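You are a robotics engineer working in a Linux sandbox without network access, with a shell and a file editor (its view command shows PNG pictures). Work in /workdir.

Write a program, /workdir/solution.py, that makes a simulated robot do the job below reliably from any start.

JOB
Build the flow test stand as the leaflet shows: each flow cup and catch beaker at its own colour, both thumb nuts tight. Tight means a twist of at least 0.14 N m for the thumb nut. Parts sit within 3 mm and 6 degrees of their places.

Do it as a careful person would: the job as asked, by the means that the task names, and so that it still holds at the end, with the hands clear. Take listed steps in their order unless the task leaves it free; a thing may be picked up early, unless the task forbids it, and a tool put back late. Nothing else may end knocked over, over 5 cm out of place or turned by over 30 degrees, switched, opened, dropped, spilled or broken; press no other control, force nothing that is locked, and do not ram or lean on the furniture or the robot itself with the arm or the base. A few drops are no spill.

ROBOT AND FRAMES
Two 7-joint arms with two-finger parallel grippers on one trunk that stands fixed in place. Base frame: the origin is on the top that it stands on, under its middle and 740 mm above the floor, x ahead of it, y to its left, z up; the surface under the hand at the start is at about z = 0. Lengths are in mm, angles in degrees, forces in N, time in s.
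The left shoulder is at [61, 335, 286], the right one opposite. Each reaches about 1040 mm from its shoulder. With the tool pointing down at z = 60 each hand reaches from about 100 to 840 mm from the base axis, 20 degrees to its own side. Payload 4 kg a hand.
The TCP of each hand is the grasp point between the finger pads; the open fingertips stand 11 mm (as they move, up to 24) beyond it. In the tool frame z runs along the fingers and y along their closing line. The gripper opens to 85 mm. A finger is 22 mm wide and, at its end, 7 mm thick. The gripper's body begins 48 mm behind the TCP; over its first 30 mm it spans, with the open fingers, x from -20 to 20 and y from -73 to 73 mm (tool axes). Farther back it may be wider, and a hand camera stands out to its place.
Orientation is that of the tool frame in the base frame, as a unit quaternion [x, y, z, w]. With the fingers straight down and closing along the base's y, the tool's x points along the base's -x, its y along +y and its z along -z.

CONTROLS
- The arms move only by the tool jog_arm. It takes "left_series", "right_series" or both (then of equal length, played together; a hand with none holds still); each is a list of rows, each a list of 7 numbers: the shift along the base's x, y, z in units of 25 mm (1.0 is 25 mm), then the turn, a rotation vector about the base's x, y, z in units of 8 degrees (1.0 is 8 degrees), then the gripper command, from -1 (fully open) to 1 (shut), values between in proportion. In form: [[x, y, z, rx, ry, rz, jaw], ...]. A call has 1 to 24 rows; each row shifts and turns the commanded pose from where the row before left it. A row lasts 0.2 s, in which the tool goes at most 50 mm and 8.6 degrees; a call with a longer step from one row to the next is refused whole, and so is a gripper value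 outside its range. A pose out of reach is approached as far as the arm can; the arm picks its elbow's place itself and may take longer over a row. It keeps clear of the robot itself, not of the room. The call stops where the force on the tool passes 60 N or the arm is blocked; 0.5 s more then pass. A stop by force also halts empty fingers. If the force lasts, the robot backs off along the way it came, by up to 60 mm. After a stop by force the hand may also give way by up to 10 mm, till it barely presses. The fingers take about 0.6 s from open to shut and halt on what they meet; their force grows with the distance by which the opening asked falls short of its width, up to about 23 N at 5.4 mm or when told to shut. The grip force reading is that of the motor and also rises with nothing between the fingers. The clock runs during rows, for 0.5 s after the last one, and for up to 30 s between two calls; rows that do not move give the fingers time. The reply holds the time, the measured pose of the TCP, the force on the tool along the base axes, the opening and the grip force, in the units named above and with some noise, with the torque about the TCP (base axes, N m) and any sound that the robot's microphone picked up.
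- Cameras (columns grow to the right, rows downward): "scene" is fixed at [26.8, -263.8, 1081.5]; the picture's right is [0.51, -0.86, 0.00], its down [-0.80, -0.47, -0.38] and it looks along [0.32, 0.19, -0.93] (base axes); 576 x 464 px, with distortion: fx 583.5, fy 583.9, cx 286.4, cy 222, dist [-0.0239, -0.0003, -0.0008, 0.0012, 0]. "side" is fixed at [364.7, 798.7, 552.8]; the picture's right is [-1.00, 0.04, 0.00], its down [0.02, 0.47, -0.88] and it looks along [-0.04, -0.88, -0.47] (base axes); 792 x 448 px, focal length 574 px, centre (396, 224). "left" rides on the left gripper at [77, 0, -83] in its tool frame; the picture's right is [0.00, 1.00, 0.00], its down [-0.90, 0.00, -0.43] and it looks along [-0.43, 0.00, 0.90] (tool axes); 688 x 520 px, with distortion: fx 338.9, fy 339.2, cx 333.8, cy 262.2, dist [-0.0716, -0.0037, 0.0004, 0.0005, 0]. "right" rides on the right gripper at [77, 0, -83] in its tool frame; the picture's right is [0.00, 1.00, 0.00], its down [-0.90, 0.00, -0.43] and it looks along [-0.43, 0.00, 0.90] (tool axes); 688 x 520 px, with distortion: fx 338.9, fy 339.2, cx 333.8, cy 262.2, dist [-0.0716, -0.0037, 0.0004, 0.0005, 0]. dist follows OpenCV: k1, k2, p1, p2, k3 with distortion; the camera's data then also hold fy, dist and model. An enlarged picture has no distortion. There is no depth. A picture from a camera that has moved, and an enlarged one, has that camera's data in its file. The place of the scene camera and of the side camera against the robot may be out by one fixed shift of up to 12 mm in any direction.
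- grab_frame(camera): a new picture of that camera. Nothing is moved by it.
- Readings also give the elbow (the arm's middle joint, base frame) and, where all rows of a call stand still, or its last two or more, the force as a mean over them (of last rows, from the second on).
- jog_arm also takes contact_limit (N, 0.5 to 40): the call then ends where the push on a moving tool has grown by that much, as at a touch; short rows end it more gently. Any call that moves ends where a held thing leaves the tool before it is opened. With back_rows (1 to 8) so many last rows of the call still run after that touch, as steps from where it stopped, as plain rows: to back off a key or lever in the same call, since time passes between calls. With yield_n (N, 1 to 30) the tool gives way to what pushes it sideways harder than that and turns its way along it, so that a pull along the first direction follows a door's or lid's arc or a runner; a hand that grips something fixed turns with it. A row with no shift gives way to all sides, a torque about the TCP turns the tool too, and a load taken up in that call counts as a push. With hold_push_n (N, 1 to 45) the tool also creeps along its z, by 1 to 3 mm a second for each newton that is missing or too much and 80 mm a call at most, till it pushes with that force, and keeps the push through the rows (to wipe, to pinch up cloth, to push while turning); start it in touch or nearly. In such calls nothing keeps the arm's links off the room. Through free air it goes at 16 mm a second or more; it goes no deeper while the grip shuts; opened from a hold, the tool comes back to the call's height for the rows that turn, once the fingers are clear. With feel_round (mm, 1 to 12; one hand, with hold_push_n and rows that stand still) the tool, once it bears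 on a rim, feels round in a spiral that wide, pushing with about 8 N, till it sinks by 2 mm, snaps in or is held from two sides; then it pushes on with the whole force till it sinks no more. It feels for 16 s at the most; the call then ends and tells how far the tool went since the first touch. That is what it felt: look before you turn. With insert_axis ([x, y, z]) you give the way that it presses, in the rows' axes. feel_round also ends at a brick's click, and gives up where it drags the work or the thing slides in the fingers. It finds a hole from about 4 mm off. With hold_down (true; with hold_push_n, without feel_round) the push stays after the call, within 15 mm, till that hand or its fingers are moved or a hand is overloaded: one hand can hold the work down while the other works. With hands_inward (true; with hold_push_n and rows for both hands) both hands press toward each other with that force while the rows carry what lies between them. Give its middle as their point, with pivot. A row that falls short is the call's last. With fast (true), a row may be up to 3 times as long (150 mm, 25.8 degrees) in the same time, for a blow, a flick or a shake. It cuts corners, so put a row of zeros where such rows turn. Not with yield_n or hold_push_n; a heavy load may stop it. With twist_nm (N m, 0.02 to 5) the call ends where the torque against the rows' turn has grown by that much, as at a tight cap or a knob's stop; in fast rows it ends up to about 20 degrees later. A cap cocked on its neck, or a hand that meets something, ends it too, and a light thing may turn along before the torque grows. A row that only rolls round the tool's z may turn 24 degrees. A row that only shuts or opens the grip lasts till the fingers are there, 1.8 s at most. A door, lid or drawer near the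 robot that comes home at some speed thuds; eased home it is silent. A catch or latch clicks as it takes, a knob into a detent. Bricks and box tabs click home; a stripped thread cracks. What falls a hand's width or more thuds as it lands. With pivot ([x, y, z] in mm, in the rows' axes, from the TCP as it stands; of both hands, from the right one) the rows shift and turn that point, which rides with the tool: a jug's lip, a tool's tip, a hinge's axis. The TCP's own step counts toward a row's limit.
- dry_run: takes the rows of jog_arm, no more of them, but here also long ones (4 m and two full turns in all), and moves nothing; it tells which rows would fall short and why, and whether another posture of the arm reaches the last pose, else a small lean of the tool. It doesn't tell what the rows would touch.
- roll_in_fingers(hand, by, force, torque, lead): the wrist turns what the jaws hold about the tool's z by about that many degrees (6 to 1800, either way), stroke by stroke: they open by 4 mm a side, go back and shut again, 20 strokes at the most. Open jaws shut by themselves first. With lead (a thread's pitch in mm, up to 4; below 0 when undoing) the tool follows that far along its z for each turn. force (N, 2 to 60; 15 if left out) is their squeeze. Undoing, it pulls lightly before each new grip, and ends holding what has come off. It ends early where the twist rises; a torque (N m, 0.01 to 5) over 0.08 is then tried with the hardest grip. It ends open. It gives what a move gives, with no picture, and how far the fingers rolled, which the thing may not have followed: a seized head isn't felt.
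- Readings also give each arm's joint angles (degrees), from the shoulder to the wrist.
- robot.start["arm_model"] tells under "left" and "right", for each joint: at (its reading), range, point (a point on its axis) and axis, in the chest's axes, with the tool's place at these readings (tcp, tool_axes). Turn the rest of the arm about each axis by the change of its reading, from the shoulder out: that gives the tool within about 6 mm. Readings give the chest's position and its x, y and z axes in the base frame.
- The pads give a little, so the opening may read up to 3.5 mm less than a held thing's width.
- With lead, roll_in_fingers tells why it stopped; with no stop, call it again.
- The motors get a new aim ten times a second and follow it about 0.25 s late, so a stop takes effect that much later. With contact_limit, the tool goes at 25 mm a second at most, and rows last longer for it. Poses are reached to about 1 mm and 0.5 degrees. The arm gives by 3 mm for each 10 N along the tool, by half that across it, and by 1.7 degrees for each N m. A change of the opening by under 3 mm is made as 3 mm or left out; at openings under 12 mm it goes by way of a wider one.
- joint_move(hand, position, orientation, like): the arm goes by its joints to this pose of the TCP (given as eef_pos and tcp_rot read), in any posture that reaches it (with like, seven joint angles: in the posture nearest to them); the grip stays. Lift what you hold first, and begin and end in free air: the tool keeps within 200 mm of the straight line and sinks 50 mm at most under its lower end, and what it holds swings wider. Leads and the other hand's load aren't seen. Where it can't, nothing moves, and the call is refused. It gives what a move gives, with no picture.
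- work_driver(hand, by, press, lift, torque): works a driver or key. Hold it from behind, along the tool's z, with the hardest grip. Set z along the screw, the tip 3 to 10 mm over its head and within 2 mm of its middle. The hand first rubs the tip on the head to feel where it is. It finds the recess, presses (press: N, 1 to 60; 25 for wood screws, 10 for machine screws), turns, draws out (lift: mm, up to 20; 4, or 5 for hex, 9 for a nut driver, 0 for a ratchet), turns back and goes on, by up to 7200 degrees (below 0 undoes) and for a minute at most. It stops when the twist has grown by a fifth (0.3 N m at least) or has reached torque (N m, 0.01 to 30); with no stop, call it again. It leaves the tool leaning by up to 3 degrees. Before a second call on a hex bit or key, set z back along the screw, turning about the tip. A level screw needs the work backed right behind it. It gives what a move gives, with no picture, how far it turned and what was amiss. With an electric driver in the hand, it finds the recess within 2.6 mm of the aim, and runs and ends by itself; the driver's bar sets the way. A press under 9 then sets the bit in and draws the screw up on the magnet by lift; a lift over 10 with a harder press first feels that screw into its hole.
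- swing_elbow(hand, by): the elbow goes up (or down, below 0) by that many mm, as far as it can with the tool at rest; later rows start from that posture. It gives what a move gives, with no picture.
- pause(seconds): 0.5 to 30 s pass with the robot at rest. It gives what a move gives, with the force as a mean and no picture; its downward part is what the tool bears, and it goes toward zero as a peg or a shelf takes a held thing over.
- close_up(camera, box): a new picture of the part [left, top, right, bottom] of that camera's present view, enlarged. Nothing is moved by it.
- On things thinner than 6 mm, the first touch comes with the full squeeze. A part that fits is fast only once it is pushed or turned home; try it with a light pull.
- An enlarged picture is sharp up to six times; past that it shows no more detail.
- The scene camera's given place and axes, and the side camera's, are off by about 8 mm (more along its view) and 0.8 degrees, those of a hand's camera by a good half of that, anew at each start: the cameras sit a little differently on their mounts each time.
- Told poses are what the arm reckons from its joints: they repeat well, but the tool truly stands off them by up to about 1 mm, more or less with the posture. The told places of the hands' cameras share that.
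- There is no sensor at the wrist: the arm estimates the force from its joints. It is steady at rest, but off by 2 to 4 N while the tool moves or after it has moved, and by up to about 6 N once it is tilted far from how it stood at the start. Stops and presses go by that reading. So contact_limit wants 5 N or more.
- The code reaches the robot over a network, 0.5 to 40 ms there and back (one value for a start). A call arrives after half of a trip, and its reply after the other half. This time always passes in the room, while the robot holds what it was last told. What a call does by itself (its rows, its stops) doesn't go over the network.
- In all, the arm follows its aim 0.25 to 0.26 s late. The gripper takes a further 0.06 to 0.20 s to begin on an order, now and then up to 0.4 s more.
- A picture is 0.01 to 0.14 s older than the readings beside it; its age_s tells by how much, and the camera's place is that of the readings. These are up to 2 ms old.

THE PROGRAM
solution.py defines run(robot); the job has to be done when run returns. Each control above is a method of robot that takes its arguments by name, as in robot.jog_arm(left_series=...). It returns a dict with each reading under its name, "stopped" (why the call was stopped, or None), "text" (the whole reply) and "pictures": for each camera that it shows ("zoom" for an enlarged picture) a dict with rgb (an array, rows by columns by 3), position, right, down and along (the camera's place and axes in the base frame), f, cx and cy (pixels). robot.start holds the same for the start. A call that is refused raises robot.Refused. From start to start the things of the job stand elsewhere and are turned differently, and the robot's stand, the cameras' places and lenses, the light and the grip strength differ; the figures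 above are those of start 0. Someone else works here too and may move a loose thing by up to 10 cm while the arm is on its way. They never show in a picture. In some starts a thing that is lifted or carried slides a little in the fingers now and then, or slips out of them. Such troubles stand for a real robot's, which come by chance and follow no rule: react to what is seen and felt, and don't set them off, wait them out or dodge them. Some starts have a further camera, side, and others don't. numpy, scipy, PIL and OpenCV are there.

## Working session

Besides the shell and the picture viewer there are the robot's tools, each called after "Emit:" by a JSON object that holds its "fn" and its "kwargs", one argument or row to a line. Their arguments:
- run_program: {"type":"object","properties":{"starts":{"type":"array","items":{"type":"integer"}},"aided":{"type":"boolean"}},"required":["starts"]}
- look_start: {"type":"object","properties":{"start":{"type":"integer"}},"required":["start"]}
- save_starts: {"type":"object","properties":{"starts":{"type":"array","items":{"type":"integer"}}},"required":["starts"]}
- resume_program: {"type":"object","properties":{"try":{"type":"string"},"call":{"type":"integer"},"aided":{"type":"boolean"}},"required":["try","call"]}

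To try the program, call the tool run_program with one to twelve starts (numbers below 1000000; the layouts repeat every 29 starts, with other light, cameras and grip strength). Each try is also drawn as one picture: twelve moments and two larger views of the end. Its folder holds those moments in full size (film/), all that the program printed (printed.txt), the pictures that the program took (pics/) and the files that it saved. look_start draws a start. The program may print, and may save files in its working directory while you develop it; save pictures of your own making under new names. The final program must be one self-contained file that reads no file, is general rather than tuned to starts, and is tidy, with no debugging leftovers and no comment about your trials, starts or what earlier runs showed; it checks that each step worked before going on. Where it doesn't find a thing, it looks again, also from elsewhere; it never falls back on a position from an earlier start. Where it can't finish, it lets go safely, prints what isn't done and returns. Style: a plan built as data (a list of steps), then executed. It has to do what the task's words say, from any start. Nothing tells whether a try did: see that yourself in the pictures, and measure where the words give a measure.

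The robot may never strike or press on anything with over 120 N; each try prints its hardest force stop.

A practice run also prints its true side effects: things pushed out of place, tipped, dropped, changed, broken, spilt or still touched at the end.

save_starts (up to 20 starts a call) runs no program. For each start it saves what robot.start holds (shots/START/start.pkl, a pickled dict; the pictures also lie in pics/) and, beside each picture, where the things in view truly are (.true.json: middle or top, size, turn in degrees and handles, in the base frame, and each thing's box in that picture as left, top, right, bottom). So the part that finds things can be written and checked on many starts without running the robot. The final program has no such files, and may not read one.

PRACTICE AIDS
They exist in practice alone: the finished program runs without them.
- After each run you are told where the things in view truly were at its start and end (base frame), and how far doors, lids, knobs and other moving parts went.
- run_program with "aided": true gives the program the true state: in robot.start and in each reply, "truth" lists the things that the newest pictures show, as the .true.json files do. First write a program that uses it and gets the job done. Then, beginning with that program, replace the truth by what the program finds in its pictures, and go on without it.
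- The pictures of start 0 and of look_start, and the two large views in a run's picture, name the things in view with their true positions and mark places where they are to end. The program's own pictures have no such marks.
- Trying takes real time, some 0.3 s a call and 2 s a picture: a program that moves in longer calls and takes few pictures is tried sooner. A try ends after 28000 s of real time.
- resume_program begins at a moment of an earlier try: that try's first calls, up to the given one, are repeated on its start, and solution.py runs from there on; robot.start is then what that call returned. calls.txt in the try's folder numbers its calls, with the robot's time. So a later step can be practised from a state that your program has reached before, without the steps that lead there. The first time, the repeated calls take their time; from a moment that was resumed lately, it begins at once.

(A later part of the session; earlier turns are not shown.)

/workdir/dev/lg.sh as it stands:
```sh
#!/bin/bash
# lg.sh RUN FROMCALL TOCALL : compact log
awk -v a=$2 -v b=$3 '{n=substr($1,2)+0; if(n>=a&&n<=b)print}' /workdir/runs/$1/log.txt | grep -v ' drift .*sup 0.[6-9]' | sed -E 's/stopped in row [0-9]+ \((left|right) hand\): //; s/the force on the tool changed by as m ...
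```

View /workdir/m1.png

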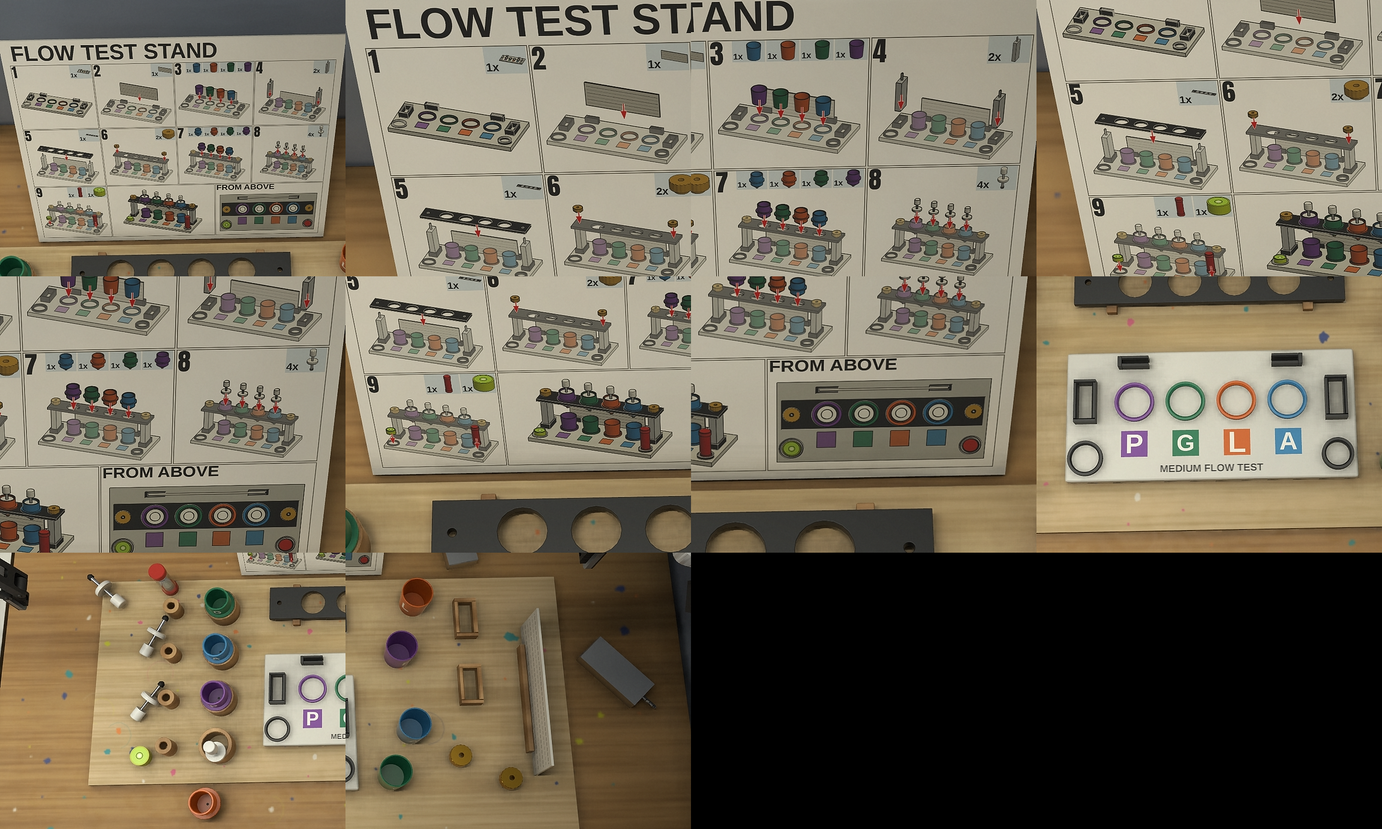

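```bash
cd /workdir && bash dev/lg.sh 027_start171 904 1000 150 | grep -v -E 'drift|against|refit' | head -70; bash dev/lg.sh 027_start173 629 775 150 | grep -v -E ' firm|drift|against|sits_at|refit|slid' | head -60
```

```text
[904 2122s] sits_at plunger 1v sup 0.76 n 91 [0.9 -1.9 -0.8 -0.7 -1.3 0.]
[904 2122s] sits_at plunger 1v sup 0.76 n 91 [0.9 -1.9 -0.8 -0.7 -1.3 0.]
[904 2122s] ==== STEP sand timer into the right front ring rss 404 cpu 315
[904 2122s] plan 56.6s left RELAY cost 7.3 at [233.1 348. 13.1] tilt 90 slant 0/0 w 26 open 48.0 way 1 to [140. 2.3 37.6]
[911 2167s] confirm timer 1v sup 0.79 n 210 [0.4 -0.2 -0. 0. 0. 0.1]
[916 2176s] reached True 25.2
[922 2184s] firm timer 1v sup 0.14 n 163 [0. -0. 0. -0. 0. 0.]
[922 2184s] slid timer 1v sup 0.19 n 173 [-0.6 -0.2 3.1 0. -2. 0.]
[922 2184s] PRINT sand timer into the right front ring: the sand timer cannot be made out in the fingers
[923 2187s] set aside
[926 2189s] firm timer 1v sup 0.14 n 162 [0. -0.4 0. 0. -0. 0.]
[926 2189s] slid timer 1v sup 0.21 n 168 [-0. -0.3 2.2 0. -1. 0.]
[929 2193s] firm timer 1v sup 0.15 n 161 [-0. -0.1 0. 0. 0. -0.]
[929 2193s] slid timer 1v sup 0.24 n 153 [-1.4 -0.1 0.1 0. -2.4 0.]
[931 2197s] jog_arm STOP contact [92.3 -246.1 40.3]
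[931 2197s] lowered 9.3 off [-0.25 0.27]
[935 2202s] confirm timer 1v sup 0.52 n 210 [0.4 -0.4 0. -0. 0. 0.]
[935 2202s] confirm timer 1v sup 0.52 n 210 [0.4 -0.4 0. -0. 0. 0.]
[935 2202s] confirm timer 1v sup 0.64 n 210 [0. -0. -0. -0. 0. -0.1]
[935 2202s] confirm timer 1v sup 0.42 n 176 [-0. 0. -0. -0. -0. -0.]
[935 2202s] confirm timer 1v sup 0.44 n 160 [0.1 -0.2 0. 0. 0. -0.]
[935 2202s] ==== STEP sand timer into the right front ring rss 404 cpu 375
[935 2202s] plan 12.5s left direct cost 6.5 at [122.3 -216.1 22.6] tilt 89 slant 46/45 w 26 open 48.0 way 1 to [-82.7 -146.9 102.9]
[938 2218s] confirm timer 1v sup 0.92 n 211 [-0.4 -0.1 -0. -0. 0. 0.]
[942 2226s] reached True 26.0
[947 2241s] firm timer 1v sup 0.84 n 173 [0. -0. 0. 0. -0. -0.]
[947 2241s] slid timer 1v sup 0.85 n 174 [-0.4 0. 0.9 -0. -0.8 0.]
[947 2241s] gauge misfit 51.7 [-0.5 0.1 51.7 0. -0.1 -0.]
[951 2248s] side view True 0.1s [48.6 -337.2 193.9] [-7.1 40.6 0.7 97.1 -30.3 86.4 -77.3]
[953 2248s] firm timer 2v sup 0.62 n 343 [-0. -0. 0. 0. -0. -0.]
[953 2248s] slid timer 2v sup 0.81 n 352 [-0.5 0.1 1.7 0. 0.6 -0.]
[953 2248s] gauge misfit 19.0 [1.1 0.3 18.8 -0.2 0.5 0.]
[956 2250s] firm timer 2v sup 0.82 n 351 [-0. -0. -0. 0. 0. -0.]
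[956 2250s] slid timer 2v sup 0.82 n 351 [-0.1 -0.1 -0. 0. 0.1 -0.]
[956 2250s] gauge misfit 14.7 [0. 0.1 14.6 -0.3 0. 0.]
[958 2254s] lowered 1.0 off [-0.02 0.]
[960 2254s] firm timer 2v sup 0.80 n 315 [-0. -0. 0. 0. -0. -0.]
[960 2254s] slid timer 2v sup 0.81 n 315 [-0.2 -0.1 0.2 0. -0.3 -0.]
[960 2254s] gauge misfit 1.1 [0.1 -0.2 0.9 0.3 -0.4 -0.]
[965 2259s] sits_at timer 2v sup 0.84 n 378 [0. -0.1 0.6 -0.3 -0.4 0.]
[965 2259s] ==== STEP level into the left front ring rss 404 cpu 392
[965 2259s] plan 2.5s right direct cost 3.6 at [-81.2 416.9 17.3] tilt 0 slant 15/15 w 29.5 open 51.5 way 1 to [-67. 143.5 58.1]
[973 2277s] confirm level 1v sup 0.92 n 112 [0.2 -0.1 0. -0. 0. -0.]
[977 2284s] reached True 30.0
[979 2290s] firm level 1v sup 0.91 n 89 [0. 0.4 0. 0. -0. 0.]
[979 2290s] slid level 1v sup 0.91 n 88 [0.2 0.4 -0.3 0. -0.2 0.]
[979 2290s] gauge misfit 49.0 [-0.1 -0.2 49. 0.1 -0. 0.]
[984 2295s] firm level 1v sup 0.96 n 88 [0. 0.1 -0. -0. 0. -0.]
[984 2295s] slid level 1v sup 0.97 n 88 [0.4 0.1 -0.5 -0. 0.7 -0.]
[984 2295s] gauge misfit 11.0 [-0.2 -0.2 11. 0.1 -0. 0.]
[986 2298s] lowered -1.5 off [0.24 0.]
[987 2298s] firm level 1v sup 0.95 n 68 [0. -0. -0. 0. -0. 0.]
[987 2298s] slid level 1v sup 0.94 n 70 [1.3 0. -1.3 0. 0.6 0.]
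[987 2298s] gauge misfit 1.5 [0. -0.2 -1.5 0.1 -0. 0.]
[991 2303s] sits_at level 1v sup 0.94 n 112 [0.2 -0.3 2.4 0.6 0. 0.1]
[991 2303s] ==== STEP last look at the whole stand rss 404 cpu 396
[995 2312s] side view True 0.5s [168.3 -144.9 227.] [12.2 42.6 -1.3 77.4 -34.7 91.6 -44.2]
[996 2312s] sits_at plate 1v sup 0.93 n 294 [-0.1 -0.3 1. 0.3 0.3 -0.2]
[996 2312s] sits_at beaker 1v sup 0.85 n 127 [0. 0.8 -0.1 -1.1 -2.3 -0.]
[996 2312s] sits_at beaker 1v sup 0.80 n 125 [-0.3 0.1 -0.3 -0.9 -1.6 -0.]
[996 2312s] sits_at beaker 1v sup 0.76 n 133 [-0.3 0.4 -0.3 -1.3 -2.2 -0.]
[996 2312s] sits_at beaker 1v sup 0.77 n 140 [-1.2 -1.1 -0.9 -0.5 -1.4 -0.]
[996 2312s] sits_at leg 1v sup 0.87 n 56 [-0.3 -0.6 -0. 0.1 -0.4 -0.4]
[996 2312s] sits_at leg 1v sup 0.95 n 52 [0.4 -0.6 0.4 0.7 -0.4 -0.5]
[996 2312s] sits_at bridge 1v sup 0.83 n 215 [-1.2 -0.4 -0.4 0.5 0.3 -0.2]
[996 2312s] sits_at nut 1v sup 0.85 n 83 [-1. -0.5 0.7 1. 0.1 0.]
[996 2312s] sits_at nut 1v sup 0.94 n 95 [0.1 -0.8 0.3 -1.2 0.8 -0.]
[996 2312s] sits_at cup 1v sup 0.79 n 209 [-0.8 1.8 -0.7 -0.8 -1.7 0.]
[996 2312s] sits_at cup 1v sup 0.75 n 235 [0.1 1.6 -0.9 -1.2 -2.3 0.]
[996 2312s] sits_at cup 1v sup 0.70 n 221 [-2. 0.2 -1.3 -0.7 -2.3 0.]
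[638 1485s] jog_arm STOP contact [-1.6 28.9 192.6]
[641 1489s] PINCHED right
[641 1489s] ==== STEP plunger into the orange cup rss 248 cpu 135
[641 1489s] plan 57.6s left RELAY cost 8.0 at [113.4 362.6 25.6] tilt 102 slant 12/9 w 31 open 45.0 way 1 to [140. 36.9 35.4]
[647 1530s] confirm plunger 1v sup 0.65 n 216 [0.9 0.6 -0. 0. -0. 0.]
[647 1530s] confirm plunger 1v sup 0.71 n 211 [0.1 0.1 0. -0. 0. -0.]
[647 1530s] confirm plunger 1v sup 0.75 n 205 [0.1 0.1 0. -0. 0. 0.]
[647 1530s] confirm plunger 1v sup 0.48 n 142 [0.1 0.1 -0. -0. -0. 0.1]
[647 1530s] confirm plunger 1v sup 0.46 n 125 [-0. 0. -0. -0. -0. 0.]
[651 1541s] reached True 30.0
[656 1549s] lowered -0.8 off [-0.01 -0.87]
[660 1554s] confirm plunger 1v sup 0.75 n 206 [0. 0. -0. 0. 0. -0.1]
[660 1554s] plan 41.0s left RELAY cost 6.5 at [142.4 43. 19.2] tilt 104 slant 1/6 w 31 open 53.0 way 1 to [140. -15.2 40.1]
[663 1587s] confirm plunger 1v sup 0.67 n 226 [0.1 -0.8 -0. -0. 0. -0.1]
[663 1587s] confirm plunger 1v sup 0.66 n 224 [0. -0.8 -0. -0. 0. -0.1]
[663 1587s] confirm plunger 1v sup 0.68 n 224 [0. -0.8 -0. -0. 0. -0.1]
[663 1587s] confirm plunger 1v sup 0.39 n 210 [0. -0. 0. 0. -0. -0.2]
[663 1587s] confirm plunger 1v sup 0.39 n 234 [-0.2 -0.8 -0. 0. -0. 0.1]
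[668 1598s] reached True 30.7
[673 1604s] lowered -0.9 off [-0. -0.31]
[677 1608s] confirm plunger 1v sup 0.67 n 216 [-0.1 -0.8 -0. -0. -0. 0.]
[677 1608s] confirm plunger 1v sup 0.67 n 216 [-0.1 -0.8 -0. -0. -0. 0.]
[677 1608s] confirm plunger 1v sup 0.66 n 216 [-0. -0.7 -0. -0. -0. 0.]
[677 1608s] confirm plunger 1v sup 0.42 n 213 [0.3 -0.1 0. 0. 0. 0.1]
[677 1608s] confirm plunger 1v sup 0.37 n 230 [0.1 -0. -0. -0. 0. -0.1]
[677 1608s] plan 8.1s right direct cost 6.5 at [141.7 -22.1 24.8] tilt 101 slant 41/60 w 18 open 40.0 way 1 to [13. -42. 178.6]
[683 1629s] confirm plunger 1v sup 0.76 n 152 [0. 0.4 -0. 0. 0. -0.2]
[690 1641s] reached True 18.2
[693 1652s] gauge misfit 87.0 [-1. -0.4 86.9 -0.2 0.3 -0.]
[696 1655s] gauge misfit 50.5 [-0. -0. 50.4 0.3 0.2 -0.]
[699 1663s] lowered -0.7 off [-0.29 0.85]
[700 1663s] gauge misfit 3.1 [-0.6 1.6 -2.3 0.4 0.3 -0.]
[704 1668s] ==== STEP plunger upright in the orange cup rss 406 cpu 248
[713 1682s] ==== STEP plunger into the blue cup rss 406 cpu 248
[713 1682s] plan 39.2s left RELAY cost 8.8 at [184.7 376.1 24.1] tilt 106 slant 29/6 w 18 open 32.0 way 1 to [140. 62.2 39.6]
[719 1726s] confirm plunger 1v sup 0.66 n 228 [1.3 -0.9 -0. -0. 0. -0.2]
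[719 1726s] confirm plunger 1v sup 0.68 n 228 [1. -0.6 -0. -0. -0. -0.1]
[719 1726s] confirm plunger 1v sup 0.69 n 228 [-0.1 -0. -0. -0. -0. -0.]
[719 1726s] confirm plunger 1v sup 0.41 n 213 [0.4 -0.2 -0. -0. 0. 0.]
[719 1726s] confirm plunger 1v sup 0.39 n 129 [1. -0.4 -0. -0. 0. 0.]
[719 1726s] reached False 32.0
[719 1726s] plan 31.0s left RELAY cost 9.2 at [184.7 375.9 23.9] tilt 113 slant 29/6 w 31 open 45.0 way 1 to [140. 39. 46.4]
[723 1760s] confirm plunger 1v sup 0.66 n 229 [1.3 -0.8 -0. -0. -0. -0.2]
[723 1760s] confirm plunger 1v sup 0.70 n 227 [-0. 0. 0. 0. -0. -0.]
[723 1760s] confirm plunger 1v sup 0.71 n 226 [-1.2 0.7 0. 0. -0. 0.]
[723 1760s] confirm plunger 1v sup 0.38 n 229 [0.2 0.1 -0. 0. -0. 0.1]
[723 1760s] confirm plunger 1v sup 0.44 n 229 [1.2 -0.7 -0. -0. 0. -0.1]
[728 1771s] reached True 30.4
[729 1773s] joint_move STOP stopped (left hand): the held thing left the tool [-1.2, 0.0, 0.0] [165.9 328.3 143.2]
[729 1773s] PRINT plunger into the blue cup: the plunger slipped out of the fingers
[735 1784s] side view True 0.2s [114.7 -190.8 230.4] [-2.1 27.7 -0.9 114.7 -51.4 69.5 13.9]
[736 1784s] ==== STEP plunger into the blue cup rss 406 cpu 323
[751 1814s] found 4v 4s gr plun [221, 406, 16] t98
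[751 1814s] plan 27.4s left RELAY cost 6.5 at [220.9 405.9 15.8] tilt 98 slant 7/6 w 31 open 53.0 way 2 to [83.4 496.6 31.1]
[754 1857s] confirm plunger 1v sup 0.64 n 214 [-0.1 0.3 -0. -0. -0. -0.]
[754 1857s] confirm plunger 1v sup 0.66 n 218 [-0.1 0. -0. 0. 0. 0.1]
[754 1857s] confirm plunger 1v sup 0.66 n 226 [-0. 0. -0. 0. 0. 0.]
[754 1857s] confirm plunger 1v sup 0.42 n 211 [0. -0.1 -0. -0. 0. 0.1]
[754 1857s] confirm plunger 1v sup 0.47 n 223 [0.2 -0.2 -0. 0. -0. -0.1]
[760 1869s] reached True 30.4
```

```bash
cd /workdir && python3 dev/t30.py 027_start171 911 922 929 935; grep -n "sand_down" -B1 -A14 src/f_find.py | head -60
```

```text
292-
293:def sand_down(timer, views):
294-    """The pose of a timer, turned end for end where it lies with the warm colour of the sand in its upper bulb."""
295-    bulbs = apply(timer.pose, np.outer([-25, -22, -19, 25, 22, 19], Z))
296-    colours = np.log([view.sample(view.rgb, view.project(bulbs).reshape(2, 3, 2)) + 6.0 for view in views])
297-    lower, upper = np.median(colours[..., 0] - colours[..., 2], (0, 2))
298-    return timer.pose @ turn(X, 180 * (upper > lower and timer.pose[2, 2] < 0.5))
299-
300-
301-def find_parts(missing, views, stand, fixed, known, area):
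302-    """Looks for the missing parts in the views and gives a pose to each that is found."""
303-    wanted = Counter((part.kind, part.colour) for part in missing)
304-    votes = Votes(views, stand, fixed, known, {colour for _, colour in wanted}, area)
305-    blockers, sightings = [*fixed.values(), *known], []
306-    for (kind, colour), count in wanted.items():
307-        for fill, pose in votes.candidates(kind, colour, count + 3):
--
320-                if kind is TIMER:
321:                    part.pose = sand_down(part, nearby)
322-                found.append(part)
```

View /workdir/m0.png

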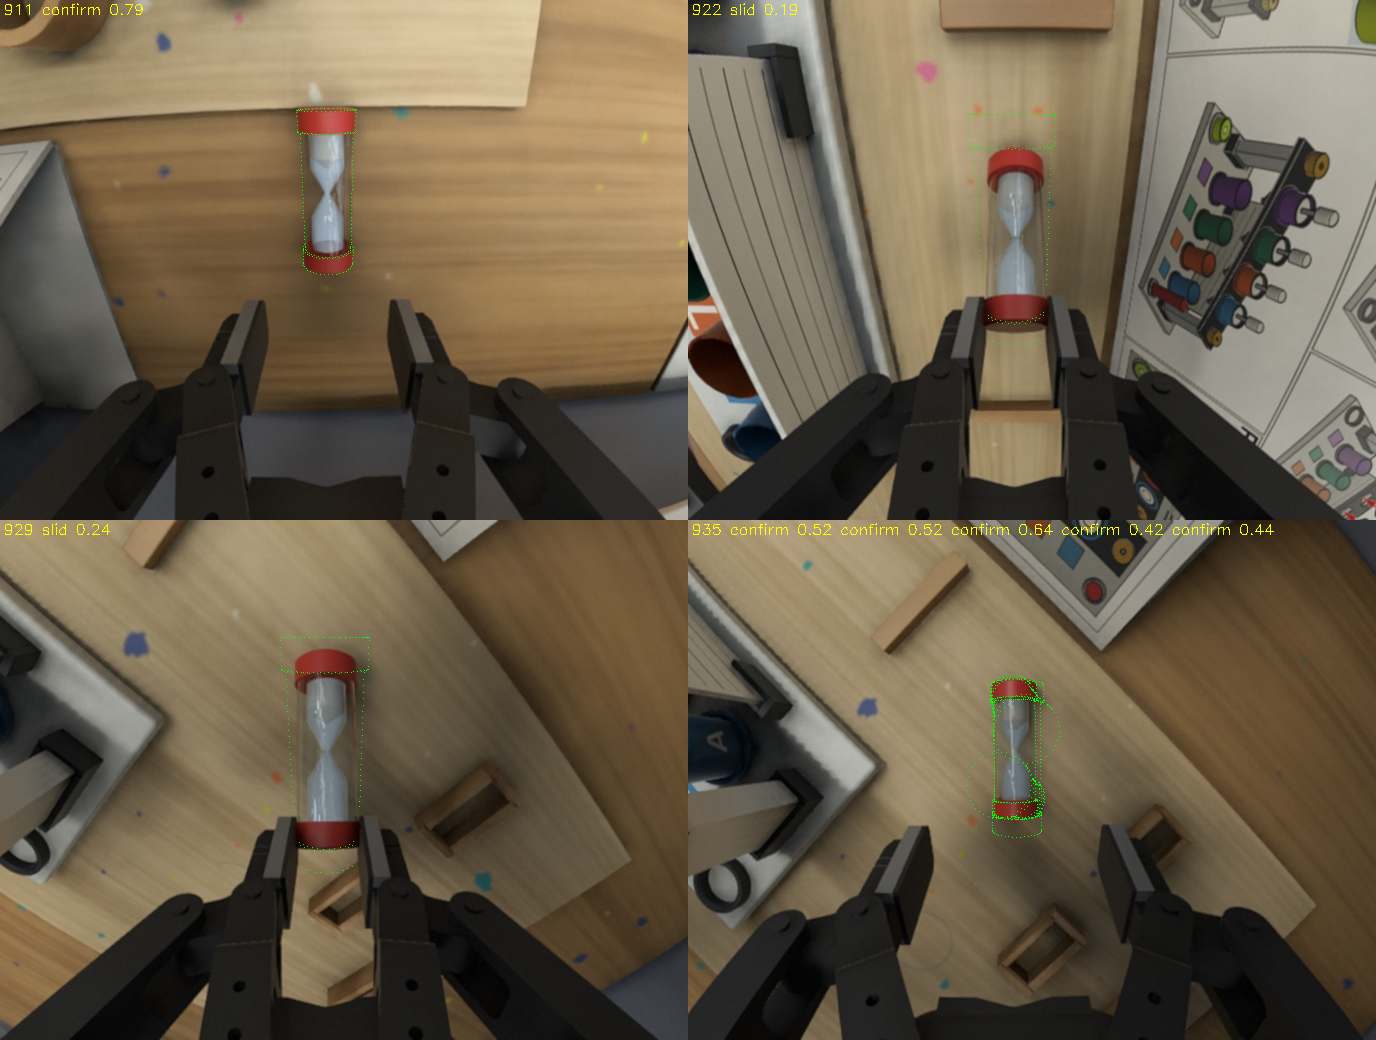

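```bash
cd /workdir && grep -h -o -E "the [a-z ]+ slipped out" runs/0{17,18,21,22,24,27}_*/log.txt | sort | uniq -c; grep -h -o -E "the [a-z ]+ is not where it was" runs/0{17,18,21,22,24,27}_*/log.txt | sort | uniq -c; ls -d runs/0{17,18,21,22,24,27}_* | wc -l; for d in runs/0{18,21,22,24,27}_*; do echo "$(basename $d) $(grep -E 'slipped out' $d/log.txt | sed -E 's/^\[([0-9]+) ([0-9]+)s\].*the ([a-z ]+) slipped.*/\2s \3;/' | tr '\n' ' ') | grips $(grep -c 'reached True' $d/log.txt)"; done; sed -n 150,242p src/h_plan.py
```

```text
      1 the bridge slipped out
      2 the catch beaker slipped out
      3 the flow cup slipped out
      3 the leg slipped out
      9 the plunger slipped out
      1 the ruled plate slipped out
      2 the thumb nut slipped out
      5 the catch beaker is not where it was
      2 the flow cup is not where it was
      5 the level is not where it was
     15 the plunger is not where it was
      2 the sand timer is not where it was
39
018_start29  | grips 25
018_start30  | grips 19
018_start32  | grips 24
018_start33  | grips 6
018_start34  | grips 26
018_start35  | grips 25
018_start36  | grips 23
021_start61  | grips 23
021_start62 784s thumb nut;  | grips 18
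021_start63 614s leg;  | grips 24
021_start65  | grips 23
021_start67 1493s plunger;  | grips 23
021_start69  | grips 23
021_start71  | grips 23
022_start74 1441s flow cup; 1810s flow cup;  | grips 15
022_start76  | grips 23
022_start77  | grips 21
022_start78 1665s plunger;  | grips 21
022_start79 215s ruled plate; 310s catch beaker; 1883s plunger;  | grips 25
022_start91 707s leg;  | grips 22
022_start98 584s thumb nut; 1337s flow cup; 1514s plunger; 1582s plunger;  | grips 25
024_start147  | grips 22
024_start153  | grips 20
024_start155  | grips 21
024_start157  | grips 25
024_start159  | grips 22
024_start160  | grips 22
024_start162  | grips 20
027_start167 1352s plunger; 1503s plunger;  | grips 21
027_start168  | grips 21
027_start169 258s catch beaker;  | grips 23
027_start170 527s bridge; 1593s plunger;  | grips 25
027_start171  | grips 24
027_start172  | grips 20
027_start173 1773s plunger;  | grips 24
        spun = spins(part.kind) @ np.array([grip.tool for grip in options])[:, None]
        tips = np.array([grid([-11, 11], [-grip.width / 2 - 7, grip.width / 2 + 7], [fingertip(grip.width)])
                         for grip in options])

        def least_cost(poses, close_by):
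            tools = poses[:, None, None] @ spun
            corners = apply(tools, tips[:, None])
            local = apply(inverse(self.stand), corners)
            room = np.minimum(local[..., 2] - ground(local), clearance(close_by, corners, 0, 3) if close_by else 3)
            return np.where(room.min(-1) > self.least_gap, slant_cost(tools), np.inf).min((0, 2))

        bounds = least_cost(part.pose[None], things) + least_cost(seats, []) + [grip.cost for grip in options]
        best = Carry(np.inf, None, None, None, None)
        for index in np.argsort(bounds)[:300 if ways else 0]:
            if bounds[index] + 2 >= best.cost:
                break
            grip = options[index]
            picks = self.picks(part, grip, ways, things)
            places = picks[0] and self.places(part.kind, seats, grip.tool, grip.width, things)
            for hand in self.hands if places else ():
                around = self.obstacles(hand, [part])
                pick = self.best_station(hand, *picks, around)
                place = pick and self.best_station(hand, *places, around, pick.posture)
                if place:
                    carry = Carry(grip.cost + pick.cost + place.cost + 0.3 * hand.is_at(PARKED), hand, grip, pick, place)
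                    best = min(best, carry, key=lambda carry: carry.cost)
        return best if best.hand else None

    def stops(self, part, near):
        """Stacks of poses in which the part can rest on flat ground with room around it, best on its way to a point."""
        reach = norm(part.shape.bounds.high[1:])
        spots = grid(spread(-260, 300, 20), spread(-500, 500, 20), [0.0])
        heights = ground(spots[:, None] + grid([-reach, 0, reach], [-reach, 0, reach], [0]))
        spots[:, 2] = heights.max(1)
        spots = apply(self.stand, spots[(np.ptp(heights, axis=1) == 0) & (spots[:, 2] < BASE_TOP)])
        things = self.scenery([part, self.fixed["table"], self.fixed["board"]])
        room = clearance(things, spots[:, None] + np.outer([10, 80, 150], Z), 0, reach + 60).min(1) - reach
        detour = norm(spots - near) + norm(spots - part.position)
        outlying = np.maximum(200 - spots[:, 0], 0) + OPEN_TABLE.distance(apply(inverse(self.stand), spots)).clip(0)
        worth = 4 * room - detour / 2 - outlying
        worth[(room < 15) | (norm((spots - part.position)[:, :2]) < 60)] = -np.inf
        for _ in range(6):
            if np.isfinite(worth).any():
                spot = spots[worth.argmax()]
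                worth[norm(spots - spot) < 110] = -np.inf
                for rest in range(part.kind.safe_rests):
                    yield shift(spot) @ turn(Z, np.arange(0, 360, 45)) @ set_down(part.kind, rest)

    def plan_relay(self, part, seat):
        """A carry to a free spot from which the part can be taken on to its seat, or at least is better placed."""
        origin, relays, makeshift = part.pose, [], None
        for stops in self.stops(part, seat[:3, 3]):
            for _ in range(3):
                carry = len(stops) and len(relays) < 3 and self.plan_carry(part, stops)
                if not carry:
                    break
                part.pose = carry.place.tool @ inverse(carry.grip.tool)
                onward, stop, part.pose = self.plan_carry(part, seat[None]), part.pose, origin
                if onward:
                    relays.append(carry._replace(cost=carry.cost + onward.cost))
                    break
                if not makeshift or stop[2, 2] > makeshift[0] + 0.1:
                    makeshift = stop[2, 2], carry
                stops = stops[[unlikeness(part.kind, stop, other) > 50 for other in stops]]
        return min(relays, key=lambda carry: carry.cost, default=makeshift and makeshift[1])

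    def plan_removal(self, part):
        """A carry that takes a part out of the way to a free spot, or None."""
        return next(filter(None, (self.plan_carry(part, stops) for stops in self.stops(part, part.position))), None)

    def plan_drag(self, part):
        """A hand, and the station from which its shut fingers can draw a flat part into the open; or None."""
        things, skin = self.scenery([part]), apply(part.pose, part.shape.skin(6))
        flat = (clearance([part], skin[:, None] + 7 * SIDEWAYS - 2 * Z).max(1) < 0) & (skin[:, 2] < skin[:, 2].min() + 25)
        tips = skin[flat & (clearance([part], skin + 2 * Z) > 1)]
        tools = (shift(tips)[:, None] @ turn(Z, np.arange(0, 360, 45)) @ DOWN @ shift(-fingertip(0) * Z)).reshape(-1, 4, 4)
        slides = [slide for slide in 60 * SIDEWAYS if len(tips) and is_free(part, [slide], things)]
        for slide in sorted(slides, key=lambda slide: -clearance(things, skin + slide + 60 * Z, 0, 60).min()):
            way, entry = np.array([slide, slide + HEADROOM * Z]), 2 * HEADROOM * Z
            costs = self.tightness(tools, 0, np.vstack([along([entry]), along(way)]), things)
            costs += norm(tools[:, :3, 3] - part.position) / 20
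            stations = [Station(cost, tool, 0, way, None) for cost, tool in zip(costs, tools) if np.isfinite(cost)]
            for hand in self.hands:
                station = self.best_station(hand, stations, [entry] * len(stations), self.obstacles(hand, [part]))
                if station:
                    return hand, station
        return None

    def hinders(self, neighbours, part, seat):
        """Whether a part that is hard to get at could be carried off if these neighbours were gone."""
        parts, self.parts = self.parts, [other for other in self.parts if other not in neighbours]
        carry, self.parts = self.plan_carry(part, seat[None]) or self.plan_removal(part), parts
        return carry is not None
```

```bash
cd /workdir && cp -r src src_029 && cat src/f_find.py && sed -n 1,75p src/c_arm.py
```

```text
# ---------------------------------------------------------------------------------------------
# Finding parts: the views vote on where in space each colour is, and edge fits test the best places
# ---------------------------------------------------------------------------------------------

# The hue and its half width (degrees) and the least strength of each colour, in the plane of log(R/G) and log(G/B).
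HUES = {"green": (160, 24, 0.3), "blue": (205, 21, 0.22), "purple": (305, 27, 0.25), "red": (10, 17, 0.5),
        "orange": (41, 13, 0.68), "brass": (74, 9, 0.55), "lime": (95, 12, 0.5)}
BOARD_CHROMA, TABLE_CHROMA = (0.16, 0.29), (0.27, 0.42)
VOXEL = 4.0

Sighting = namedtuple("Sighting", "score kind colour fit views")


def ground(points):
    """The height of the table, the board or the base under points of the stand's frame."""
    return np.max([np.where((abs(points - box.corners.mean(0)) < (box.high - box.low) / 2)[..., :2].all(-1), box.high[2], 0)
                   for box in (BOARD, SLAB)], 0)


def colour_maps(view, stand, colours):
    """For each colour, how surely each pixel has it, after balancing the picture on the wood."""
    level = np.log(cv2.GaussianBlur(view.rgb, (0, 0), 0.8).astype(np.float32) + 6)
    chroma = level[..., :2] - level[..., 1:]
    wood = grid(spread(-300, 200, 12), spread(-560, 560, 12), [0.0])
    wood[:, 2] = ground(wood)
    pixels = view.project(apply(stand, wood))
    seen = view.shows(pixels) & (wood[:, 2] < BASE_TOP)
    seen[seen] = ~view.hidden[tuple(pixels[seen, ::-1].astype(int).T)]
    if seen.sum() > 30:
        expected = np.where(wood[seen, 2:] > 0, BOARD_CHROMA, TABLE_CHROMA)
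        chroma -= np.median(chroma[tuple(pixels[seen, ::-1].astype(int).T)] - expected, 0).clip(-0.2, 0.2)
    strength, hue = cv2.cartToPolar(chroma[..., 0], chroma[..., 1], angleInDegrees=True)

    def sureness(colour):
        if colour == "grey":
            return np.clip((0.27 - strength) / 0.1, 0, 1)
        middle, width, least = HUES[colour]
        return (np.clip((width - abs((hue - middle + 180) % 360 - 180)) / 4 + 0.5, 0, 1)
                * np.clip((strength - least) / 0.15 + 0.5, 0, 1))

    return [sureness(colour) for colour in colours]


class Votes:
    """For each colour, the share of the views that see it at each point above a patch of the table."""

    def __init__(self, views, stand, fixed, known, colours, area):
        self.stand, self.colours = stand, list(colours)
        (x0, y0), (x1, y1) = area
        self.floor = grid(np.arange(x0, x1, VOXEL), np.arange(y0, y1, VOXEL), [0.0])
        self.floor[:, 2] = ground(self.floor)
        self.size = (len(np.arange(x0, x1, VOXEL)), len(np.arange(y0, y1, VOXEL)))
        heights = np.arange(0, 120, VOXEL)
        totals = np.zeros((len(heights), *self.size, len(self.colours) + 2), np.uint16)
        for view in views:
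            free = ~(view.hidden | view.covered_by([fixed["leaflet"], fixed["sill"], *known]))
            wooden = free & view.covered_by([fixed["table"]], 0) & ~view.covered_by([fixed["base"], fixed["leaflet's foot"]])
            layers = [image * (wooden if colour == "grey" else free)
                      for colour, image in zip(self.colours, colour_maps(view, stand, self.colours))]
            image = (np.dstack(layers + [free, wooden]) * np.float32(255)).astype(np.uint8)
            to_camera = inverse(view.pose) @ stand
            eye = inverse(to_camera)[:3, 3]
            local = apply(to_camera, self.floor).astype(np.float32).reshape(*self.size, 3)
            steep = (norm((self.floor - eye)[:, :2]) < 1.25 * eye[2]).reshape(*self.size, 1)
            for total, height in zip(totals, heights):
                pixels = np.where(steep, view.lens(local + np.float32(height * to_camera[:3, 2])).clip(-9, 9999), -9)
                total += cv2.remap(image, pixels.astype(np.float32), None, cv2.INTER_NEAREST)
        self.totals = totals

    def volume(self, colour):
        voters = self.totals[..., -1 if colour == "grey" else -2]
        return self.totals[..., self.colours.index(colour)] / (voters + np.float32(200))

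    def candidates(self, kind, colour, most):
        """The poses at which a part best fills the colour's volume, with nothing of that colour beside it."""
        border = int(norm(kind.shape.bounds.high) / VOXEL) + 12
        volume = np.pad(self.volume(colour), ((0, 0), (border, border), (border, border)))
        reach = int(np.clip(kind.shape.bounds.high[2] / VOXEL, 1, 7))
        likely = ndimage.maximum_filter(ndimage.uniform_filter(volume[1:].max(0), 3), 2 * reach + 1) > 0.4
        cells = np.argwhere(likely[border:-border, border:-border])
        if not len(cells):
            return []
        strides, flat = np.array([volume.shape[2], 1, volume[0].size]), volume.ravel()
        origins = (cells + border) @ strides[:2]
        places, scores = self.floor[cells @ (self.size[1], 1)], []
        for rest in range(len(kind.rests)):
            scores.append(np.array([flat[origins[:, None] + filled @ strides].mean(1)
                                    - flat[origins[:, None] + empty @ strides].mean(1)
                                    for _, filled, empty in resting_poses(kind, rest)]))
        best, found = np.max([score.max(0) for score in scores], 0), []
        for _ in range(most):
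            if best.max() < 0.2:
                break
            close = norm(places - places[best.argmax()]) < 10 + 0.6 * kind.shape.bounds.high.max()
            for rest, score in enumerate(scores):
                index, cell = np.unravel_index((score * close).argmax(), score.shape)
                if score[index, cell] > 0.6 * best.max():
                    pose = self.stand @ shift(places[cell]) @ resting_poses(kind, rest)[index][0]
                    found.append((float(score[index, cell]), pose))
            best[close] = 0
        return found


def set_down(kind, rest):
    """The pose of a part that rests on the plane z = 0 with its middle over the origin."""
    return shift(-apply(frame(kind.rests[rest, :3, :3]), kind.shape.skin(3))[:, 2].min() * Z) @ kind.rests[rest]


@lru_cache(None)
def resting_poses(kind, rest):
    """For each heading of a part that rests over the origin: its pose, voxels that it colours and voxels beside it."""
    step = np.clip(np.degrees(7 / kind.shape.bounds.high.max()), 3, 30)
    poses = []
    for pose in turn(Z, spread(0, 360, step)) @ set_down(kind, rest):
        if all(unlikeness(kind, pose, other) > step / 2 for other in poses):
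            poses.append(pose)
    return [(pose, *probes(apply(pose, core(kind.painted or kind.shape, 3)), kind.mirrors)) for pose in poses]


def probes(points, only_top):
    """A sample of the voxels that points lie in, and of voxels beside them."""
    filled = np.rint(points[points[:, 2] > points[:, 2].max() - (1 if only_top else 999)] / VOXEL).astype(int)
    roof = np.full((100, 100), -1)
    np.maximum.at(roof, tuple((filled[:, :2] + 50).T), filled[:, 2])
    apart, nearest = ndimage.distance_transform_edt(roof < 0, return_indices=True)
    beside = (apart > 2.2) & (apart < 3.3)
    empty = np.column_stack([np.argwhere(beside) - 50, roof[tuple(nearest[:, beside])]])
    return [voxels[np.random.default_rng(0).permutation(len(voxels))[:count]]
            for voxels, count in ((filled, 130), (empty, 50))]


def unlikeness(kind, one, other):
    """By how many degrees two attitudes of a part differ, as far as that shows."""
    axes = [2] if kind.round else [0, 1, 2]
    return min(angle_between(one[:3, axes].T, (other @ flip)[:3, axes].T).max() for flip in (frame(), *kind.flips))


def twin(kind, pose, like):
    """Of the poses in which a part looks as it does in this one, the nearest to another."""
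    flipped = [pose @ flip for flip in (frame(), *kind.flips)]
    pose = max(flipped, key=lambda pose: np.sum((pose * like)[:3, 2 * kind.round:3]))
    if kind.round:
        swing = unit(np.cross(like[:3, 2], pose[:3, 2]) + 1e-6 * like[:3, 0]) * angle_between(like[:3, 2], pose[:3, 2])
        return displaced(like, np.append((pose - like)[:3, 3], swing))
    return pose


def misfit(part, pose):
    """How far the part's farthest point is from where it would be in another pose."""
    skin = part.shape.skin(12)
    return norm(apply(part.pose, skin) - apply(twin(part.kind, pose, part.pose), skin)).max()


def is_near(kind, pose, home, more=0.0):
    """Whether a part at this pose counts as being in its seat, with so much more to spare."""
    return bool(norm((pose - home)[:3, 3]) < 4.5 + more and unlikeness(kind, pose, home) < kind.play)


def best_views(views, point, count, blockers):
    """The views that show a point best, preferring those from different sides."""
    def shows(view):
        pixel = view.project(point[None])[0]
        return (view.shows(pixel, 15) and not view.hidden[int(pixel[1]), int(pixel[0])]
                and in_sight(view.eye, point[None], blockers, skip=25.0)[0])

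    left, chosen = [view for view in views if shows(view)], []
    while left and len(chosen) < count:
        chosen.append(min(left, key=lambda view: norm(view.eye - point) * (1 + sum(
            np.exp(-(angle_between(view.eye - point, other.eye - point) / 20) ** 2) for other in chosen))))
        left.remove(chosen[-1])
    return chosen


def overlap(one, other):
    """How deep two things run into each other."""
    if norm(one.position - other.position) > norm(one.shape.bounds.high) + norm(other.shape.bounds.high):
        return 0.0
    return max(-convex(a.shape).distance(apply(inverse(a.pose) @ b.pose, core(b.shape, 3)), 0).min()
               for a, b in ((one, other), (other, one)))


def rests_on(upper, lower):
    return upper.position[2] > lower.position[2] and clearance([lower], apply(upper.pose, upper.shape.skin(3))).min() < 1


@lru_cache(None)
def convex(shape):
    """The shape with its hollows filled."""
    def filled(solid):
        if not isinstance(solid, Lathe):
            return solid
        outside = solid.section[solid.section[:, 1].argmin():solid.section[:, 1].argmax() + 1]
        return Lathe([(0, outside[0, 1]), *outside, (0, outside[-1, 1])], solid.at[:2])

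    return Shape(*map(filled, shape.solids))


@lru_cache(None)
def core(shape, step):
    """Points throughout the shape and its hollows."""
    points = grid(*(middles(low, high, step) for low, high in zip(shape.bounds.low, shape.bounds.high)))
    return points[convex(shape).distance(points, 1) < -1]


def look_alikes(kind, pose):
    """Poses that are easily taken for this one: end for end, slid along a long part, or tipped another way."""
    body = (kind.painted if kind.mirrors else kind.shape).bounds
    middle, size = (body.low + body.high) / 2, body.high - body.low
    others = []
    if unlikeness(kind, frame(), turn(X, 180)) > 90:
        across = min(np.eye(3)[:2], key=lambda axis: abs(pose[2, :3] @ axis))
        others.append(pose @ shift(middle) @ turn(across, 180) @ shift(-middle))
    if not kind.round and abs(pose[2, size.argmax()]) < 0.5:
        others += [start @ shift(slide * np.eye(3)[size.argmax()]) for start in (pose, *others)
                   for slide in (-45, -30, -15, 15, 30, 45)]
    if kind.round and pose[2, 2] < 0.99 and size.max() < 1.5 * size.min():
        attitudes = [frame(), *(turn(Z, spread(0, 300, 60))[:, None] @ turn(Y, [45, 90])).reshape(-1, 4, 4)]
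        others += [shift(pose[:3, 3]) @ attitude for attitude in attitudes]
    return others


def sight(kind, pose, views, blockers):
    """Fits a part that rests near a pose. The support falls where it would float, sink in or stand on its head."""
    result = fit(Thing(kind.shape, pose), views, blockers, (8, 8, 4, 12, 12, 12), (5, 4, 3, 2, 1.3, 1))
    gap = clearance(blockers, apply(result.pose, kind.shape.skin(4))).min()
    odd = 0.04 * np.clip(abs(gap) - 2, 0, 8) + 0.05 * (kind.round and unlikeness(kind, result.pose, frame()) > 125)
    return result._replace(support=result.support - odd if result.edges > 20 * len(views[:2]) else 0.0)


def merit(result):
    """Ranks fits to the same views. Of two that fit alike, the one with more edges wins."""
    return result.support + 0.15 * np.log(result.edges + 1)


def best_look_alike(kind, result, views, blockers):
    """The best fit among a fit and those of its look-alikes."""
    for _ in range(2):
        best = max([result, *(sight(kind, pose, views, blockers) for pose in look_alikes(kind, result.pose))], key=merit)
        if merit(best) < merit(result) + 0.01:
            break
        result = best
    return result


def edge_images(view, known, slack):
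    """For each of eight directions, how much more of an edge there is within slack of each pixel than is usual there."""
    down, right = np.gradient(np.log(cv2.GaussianBlur(view.rgb.astype(np.float32), (0, 0), 0.8) + 15), axis=(0, 1))
    slopes = np.array([norm(down * cos - right * sin) for cos, sin in turn(Z, np.arange(8) * 22.5)[:, :2, 0].tolist()])
    edges = np.clip(slopes / 0.05 - 0.4, 0, 1) * (slopes > 0.9 * slopes.max(0))
    width = np.array([0, 1, 1]) * (2 * round(slack) + 1)
    near = ndimage.gaussian_filter(ndimage.maximum_filter(edges, width), width / 3)
    return (near - ndimage.uniform_filter(near, 6 * width)) * ~(view.hidden | view.covered_by(known))


def scan(kind, spots, views, known):
    """Tries a part by its edges alone in each attitude on each spot of a floor. Yields the poses, the best first."""
    poses = [pose for rest in range(len(kind.rests)) for pose, _, _ in resting_poses(kind, rest)]
    known = [part for part in known if apply(part.pose, part.shape.bounds.corners)[:, 2].max() > spots[:, 2].max() + 10]
    patches = (spots - spots.min(0)) // 85 @ [1, 100, 0]
    scores = np.zeros((len(poses), len(spots)))
    for view in views:
        images = edge_images(view, known, 2 * view.focal[0] / norm(spots - view.eye).mean())
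        for patch, (pose, score) in product(patches == np.unique(patches)[:, None], zip(poses, scores)):
            middle = spots[patch].mean(0)
            points, tangents = kind.shape.outline(apply(inverse(pose), view.eye[None] - middle)[0], 5)
            points, ahead = apply(pose, points), apply(pose, points + tangents)
            right, down = (view.project(middle + ahead) - view.project(middle + points)).T
            pixels = view.project(spots[patch, None] + points).clip(0, view.size - 1).round().astype(int)
            found = images[np.rint(np.arctan2(down, right) * 8 / np.pi).astype(int) % 8, pixels[..., 1], pixels[..., 0]]
            score[patch] += (found * view.shows(pixels, 1)).sum(1) / np.sqrt(len(points))
    while scores.max() > 0:
        index, spot = np.unravel_index(scores.argmax(), scores.shape)
        yield shift(spots[spot]) @ poses[index]
        scores[np.ix_([unlikeness(kind, poses[index], pose) < 25 for pose in poses], norm(spots - spots[spot]) < 10)] = 0


def settled(kind, pose, things):
    """The pose made upright if it nearly is, and set down on what it nearly rests on."""
    pose = min((pose @ flip for flip in (frame(), *kind.flips)), key=lambda pose: -round(pose[2, 2], 2))
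    if kind.round:
        pose = pose @ turn(Z, np.degrees(np.arctan2(-pose[2, 1], -pose[2, 0])))
    for axis in pose[:3, :3].T[2 if kind.round else 0:]:
        axis = axis * np.sign(axis[2])
        if 0.01 < angle_between(axis, Z) < (6 if kind.round else 2):
            pose = displaced(pose, np.append([0, 0, 0], unit(np.cross(axis, Z)) * angle_between(axis, Z)))
    lifts = np.arange(-3, 3.1, 0.5)
    touching = clearance(things, apply(pose, kind.shape.skin(4)) + lifts[:, None, None] * Z).min(1) < 0
    return shift(lifts[touching.argmin()] * Z) @ pose if touching[0] and not touching[-1] else pose


def sand_down(timer, views):
    """The pose of a timer, turned end for end where it lies with the warm colour of the sand in its upper bulb."""
    bulbs = apply(timer.pose, np.outer([-25, -22, -19, 25, 22, 19], Z))
    colours = np.log([view.sample(view.rgb, view.project(bulbs).reshape(2, 3, 2)) + 6.0 for view in views])
    lower, upper = np.median(colours[..., 0] - colours[..., 2], (0, 2))
    return timer.pose @ turn(X, 180 * (upper > lower and timer.pose[2, 2] < 0.5))


def find_parts(missing, views, stand, fixed, known, area):
    """Looks for the missing parts in the views and gives a pose to each that is found."""
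    wanted = Counter((part.kind, part.colour) for part in missing)
    votes = Votes(views, stand, fixed, known, {colour for _, colour in wanted}, area)
    blockers, sightings = [*fixed.values(), *known], []
    for (kind, colour), count in wanted.items():
        for fill, pose in votes.candidates(kind, colour, count + 3):
            nearby = best_views(views, pose[:3, 3], 5, [fixed["leaflet"], *known])
            if len(nearby) > 1:
                result = sight(kind, pose, nearby, blockers)
                sightings.append(Sighting(result.support + 0.5 * fill, kind, colour, result, nearby))
    found = []
    for score, kind, colour, result, nearby in sorted(sightings, key=lambda sighting: -sighting.score):
        takers = [part for part in missing if (part.kind, part.colour) == (kind, colour) and part.pose is None]
        if takers and score > 0.4 and all(overlap(Thing(kind.shape, result.pose), other) < 3 for other in found):
            best = best_look_alike(kind, result, nearby, blockers)
            if score - result.support + best.support > 0.6:
                part = takers[0]
                part.pose, part.views = settled(kind, best.pose, blockers), nearby
                if kind is TIMER:
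                    part.pose = sand_down(part, nearby)
                found.append(part)


# ---------------------------------------------------------------------------------------------
# The robot's body
# ---------------------------------------------------------------------------------------------

FULL_OPENING = 85.0
JOINT_MARGIN = 7.0
POLE = Thing(Shape(tube(0, 53, 0, 42), tube(0, 42, 42, 170), Box((-100, 75), (-28, 28), (86, 112)), tube(0, 55, 170, 1100),
                   Box((-200, 700), (-500, 500), (980, 1500))), frame())
BEHIND_POLE = Thing(Shape(Box((-900, -50), (-250, 250), (0, 1100))), frame())


def fingertip(opening):
    """How far the fingertips stand beyond the TCP; they swing forward as they close."""
    return 24.3 - 57.15 + np.sqrt(57.15 ** 2 - (opening / 2 - 4.9) ** 2)


@lru_cache(None)
def gripper(opening):
    """The fingers and the palm, in the tool frame."""
    half, tip = opening / 2, fingertip(opening)
    finger = [((-11, 11), (half, half + 7), (tip - 37, tip)),
              ((-8, 8), (half + 7, half + 14), (tip - 45, tip - 6)),
              ((-14, 14), (half, half + 33), (tip - 62, tip - 43)),
              ((-19, 19), (min(half + 18, 50), max(half + 32, 70)), (tip - 95, tip - 52))]
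    return Shape(*(Box(x, side * np.array(y), z) for x, y, z in finger for side in (-1, 1)),
                 Box((-20, 20), (-42, 42), (-95, -48)))


@lru_cache(None)
def gripper_spheres(opening):
    """The whole hand with its camera and wrist, as rows of centre and radius in the tool frame."""
    fittings = (Box((62, 100), (-22, 22), (-122, -84)), Box((-56, -30), (-18, 18), (-127, -82)),
                Box((30, 85), (-45, 45), (-170, -130)))
    wrist = [(0, 0, z, 42) for z in range(-125, -250, -25)]
    return np.vstack([solid.spheres() for solid in gripper(opening).solids + fittings] + wrist)


class Arm:
    """Kinematics of one arm. Postures are rows of seven joint angles."""

    SWIVELS = (0, 20, -20, 45, -45)

    def __init__(self, start, side):
        model = start["arm_model"][side]
        chest = frame(np.transpose(start["chest axes"]), start["chest position"])
        self.limits = np.array(model["range"], float).T
        self.reference = np.array(model["at"], float)
        self.points = apply(chest, np.array(model["point"]))
        self.axes = unit(np.array(model["axis"]) @ chest[:3, :3].T)
        self.tool = chest @ frame(Rotation.from_matrix(np.transpose(model["tool_axes"])).as_matrix(), model["tcp"])
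        points, axes, tool = self.forward(np.zeros(7))
        self.signs = np.sign([axes[i, 1 if i % 2 else 2] for i in range(7)])
        self.straight_tool = frame(tool[:3, :3])
        self.shoulder = np.array([*points[0, :2], points[1, 2]])
        self.upper, self.fore, self.wrist = np.diff([points[1, 2], points[3, 2], points[5, 2], tool[2, 3]])
        self.column = Thing(Shape(tube(0, 48, 0, 170), Box((-54, 0), (-32, 32), (0, 110)),
                                  tube(0, 56, 170, self.shoulder[2] + 55)), shift(self.shoulder * [1, 1, 0]))

    def forward(self, postures):
        """The joints' points and axes, and the tool's pose."""
        turns = turn(self.axes, postures - self.reference)
        turns[..., :3, 3] = self.points - (turns[..., :3, :3] @ self.points[..., None])[..., 0]
        link, points, axes = np.eye(4), [], []
        for i in range(7):
            link = link @ turns[..., i, :, :]
            points.append(link[..., :3, :3] @ self.points[i] + link[..., :3, 3])
            axes.append(link[..., :3, :3] @ self.axes[i])
        return np.stack(points, -2), np.stack(axes, -2), link @ self.tool

    def follow(self, postures, goals, rounds=6):
        """The postures next to the given ones that reach the goals, as jogging finds them; NaN where none does."""
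        postures = np.array(np.broadcast_to(postures, goals.shape[:-2] + (7,)))
        for _ in range(rounds):
```

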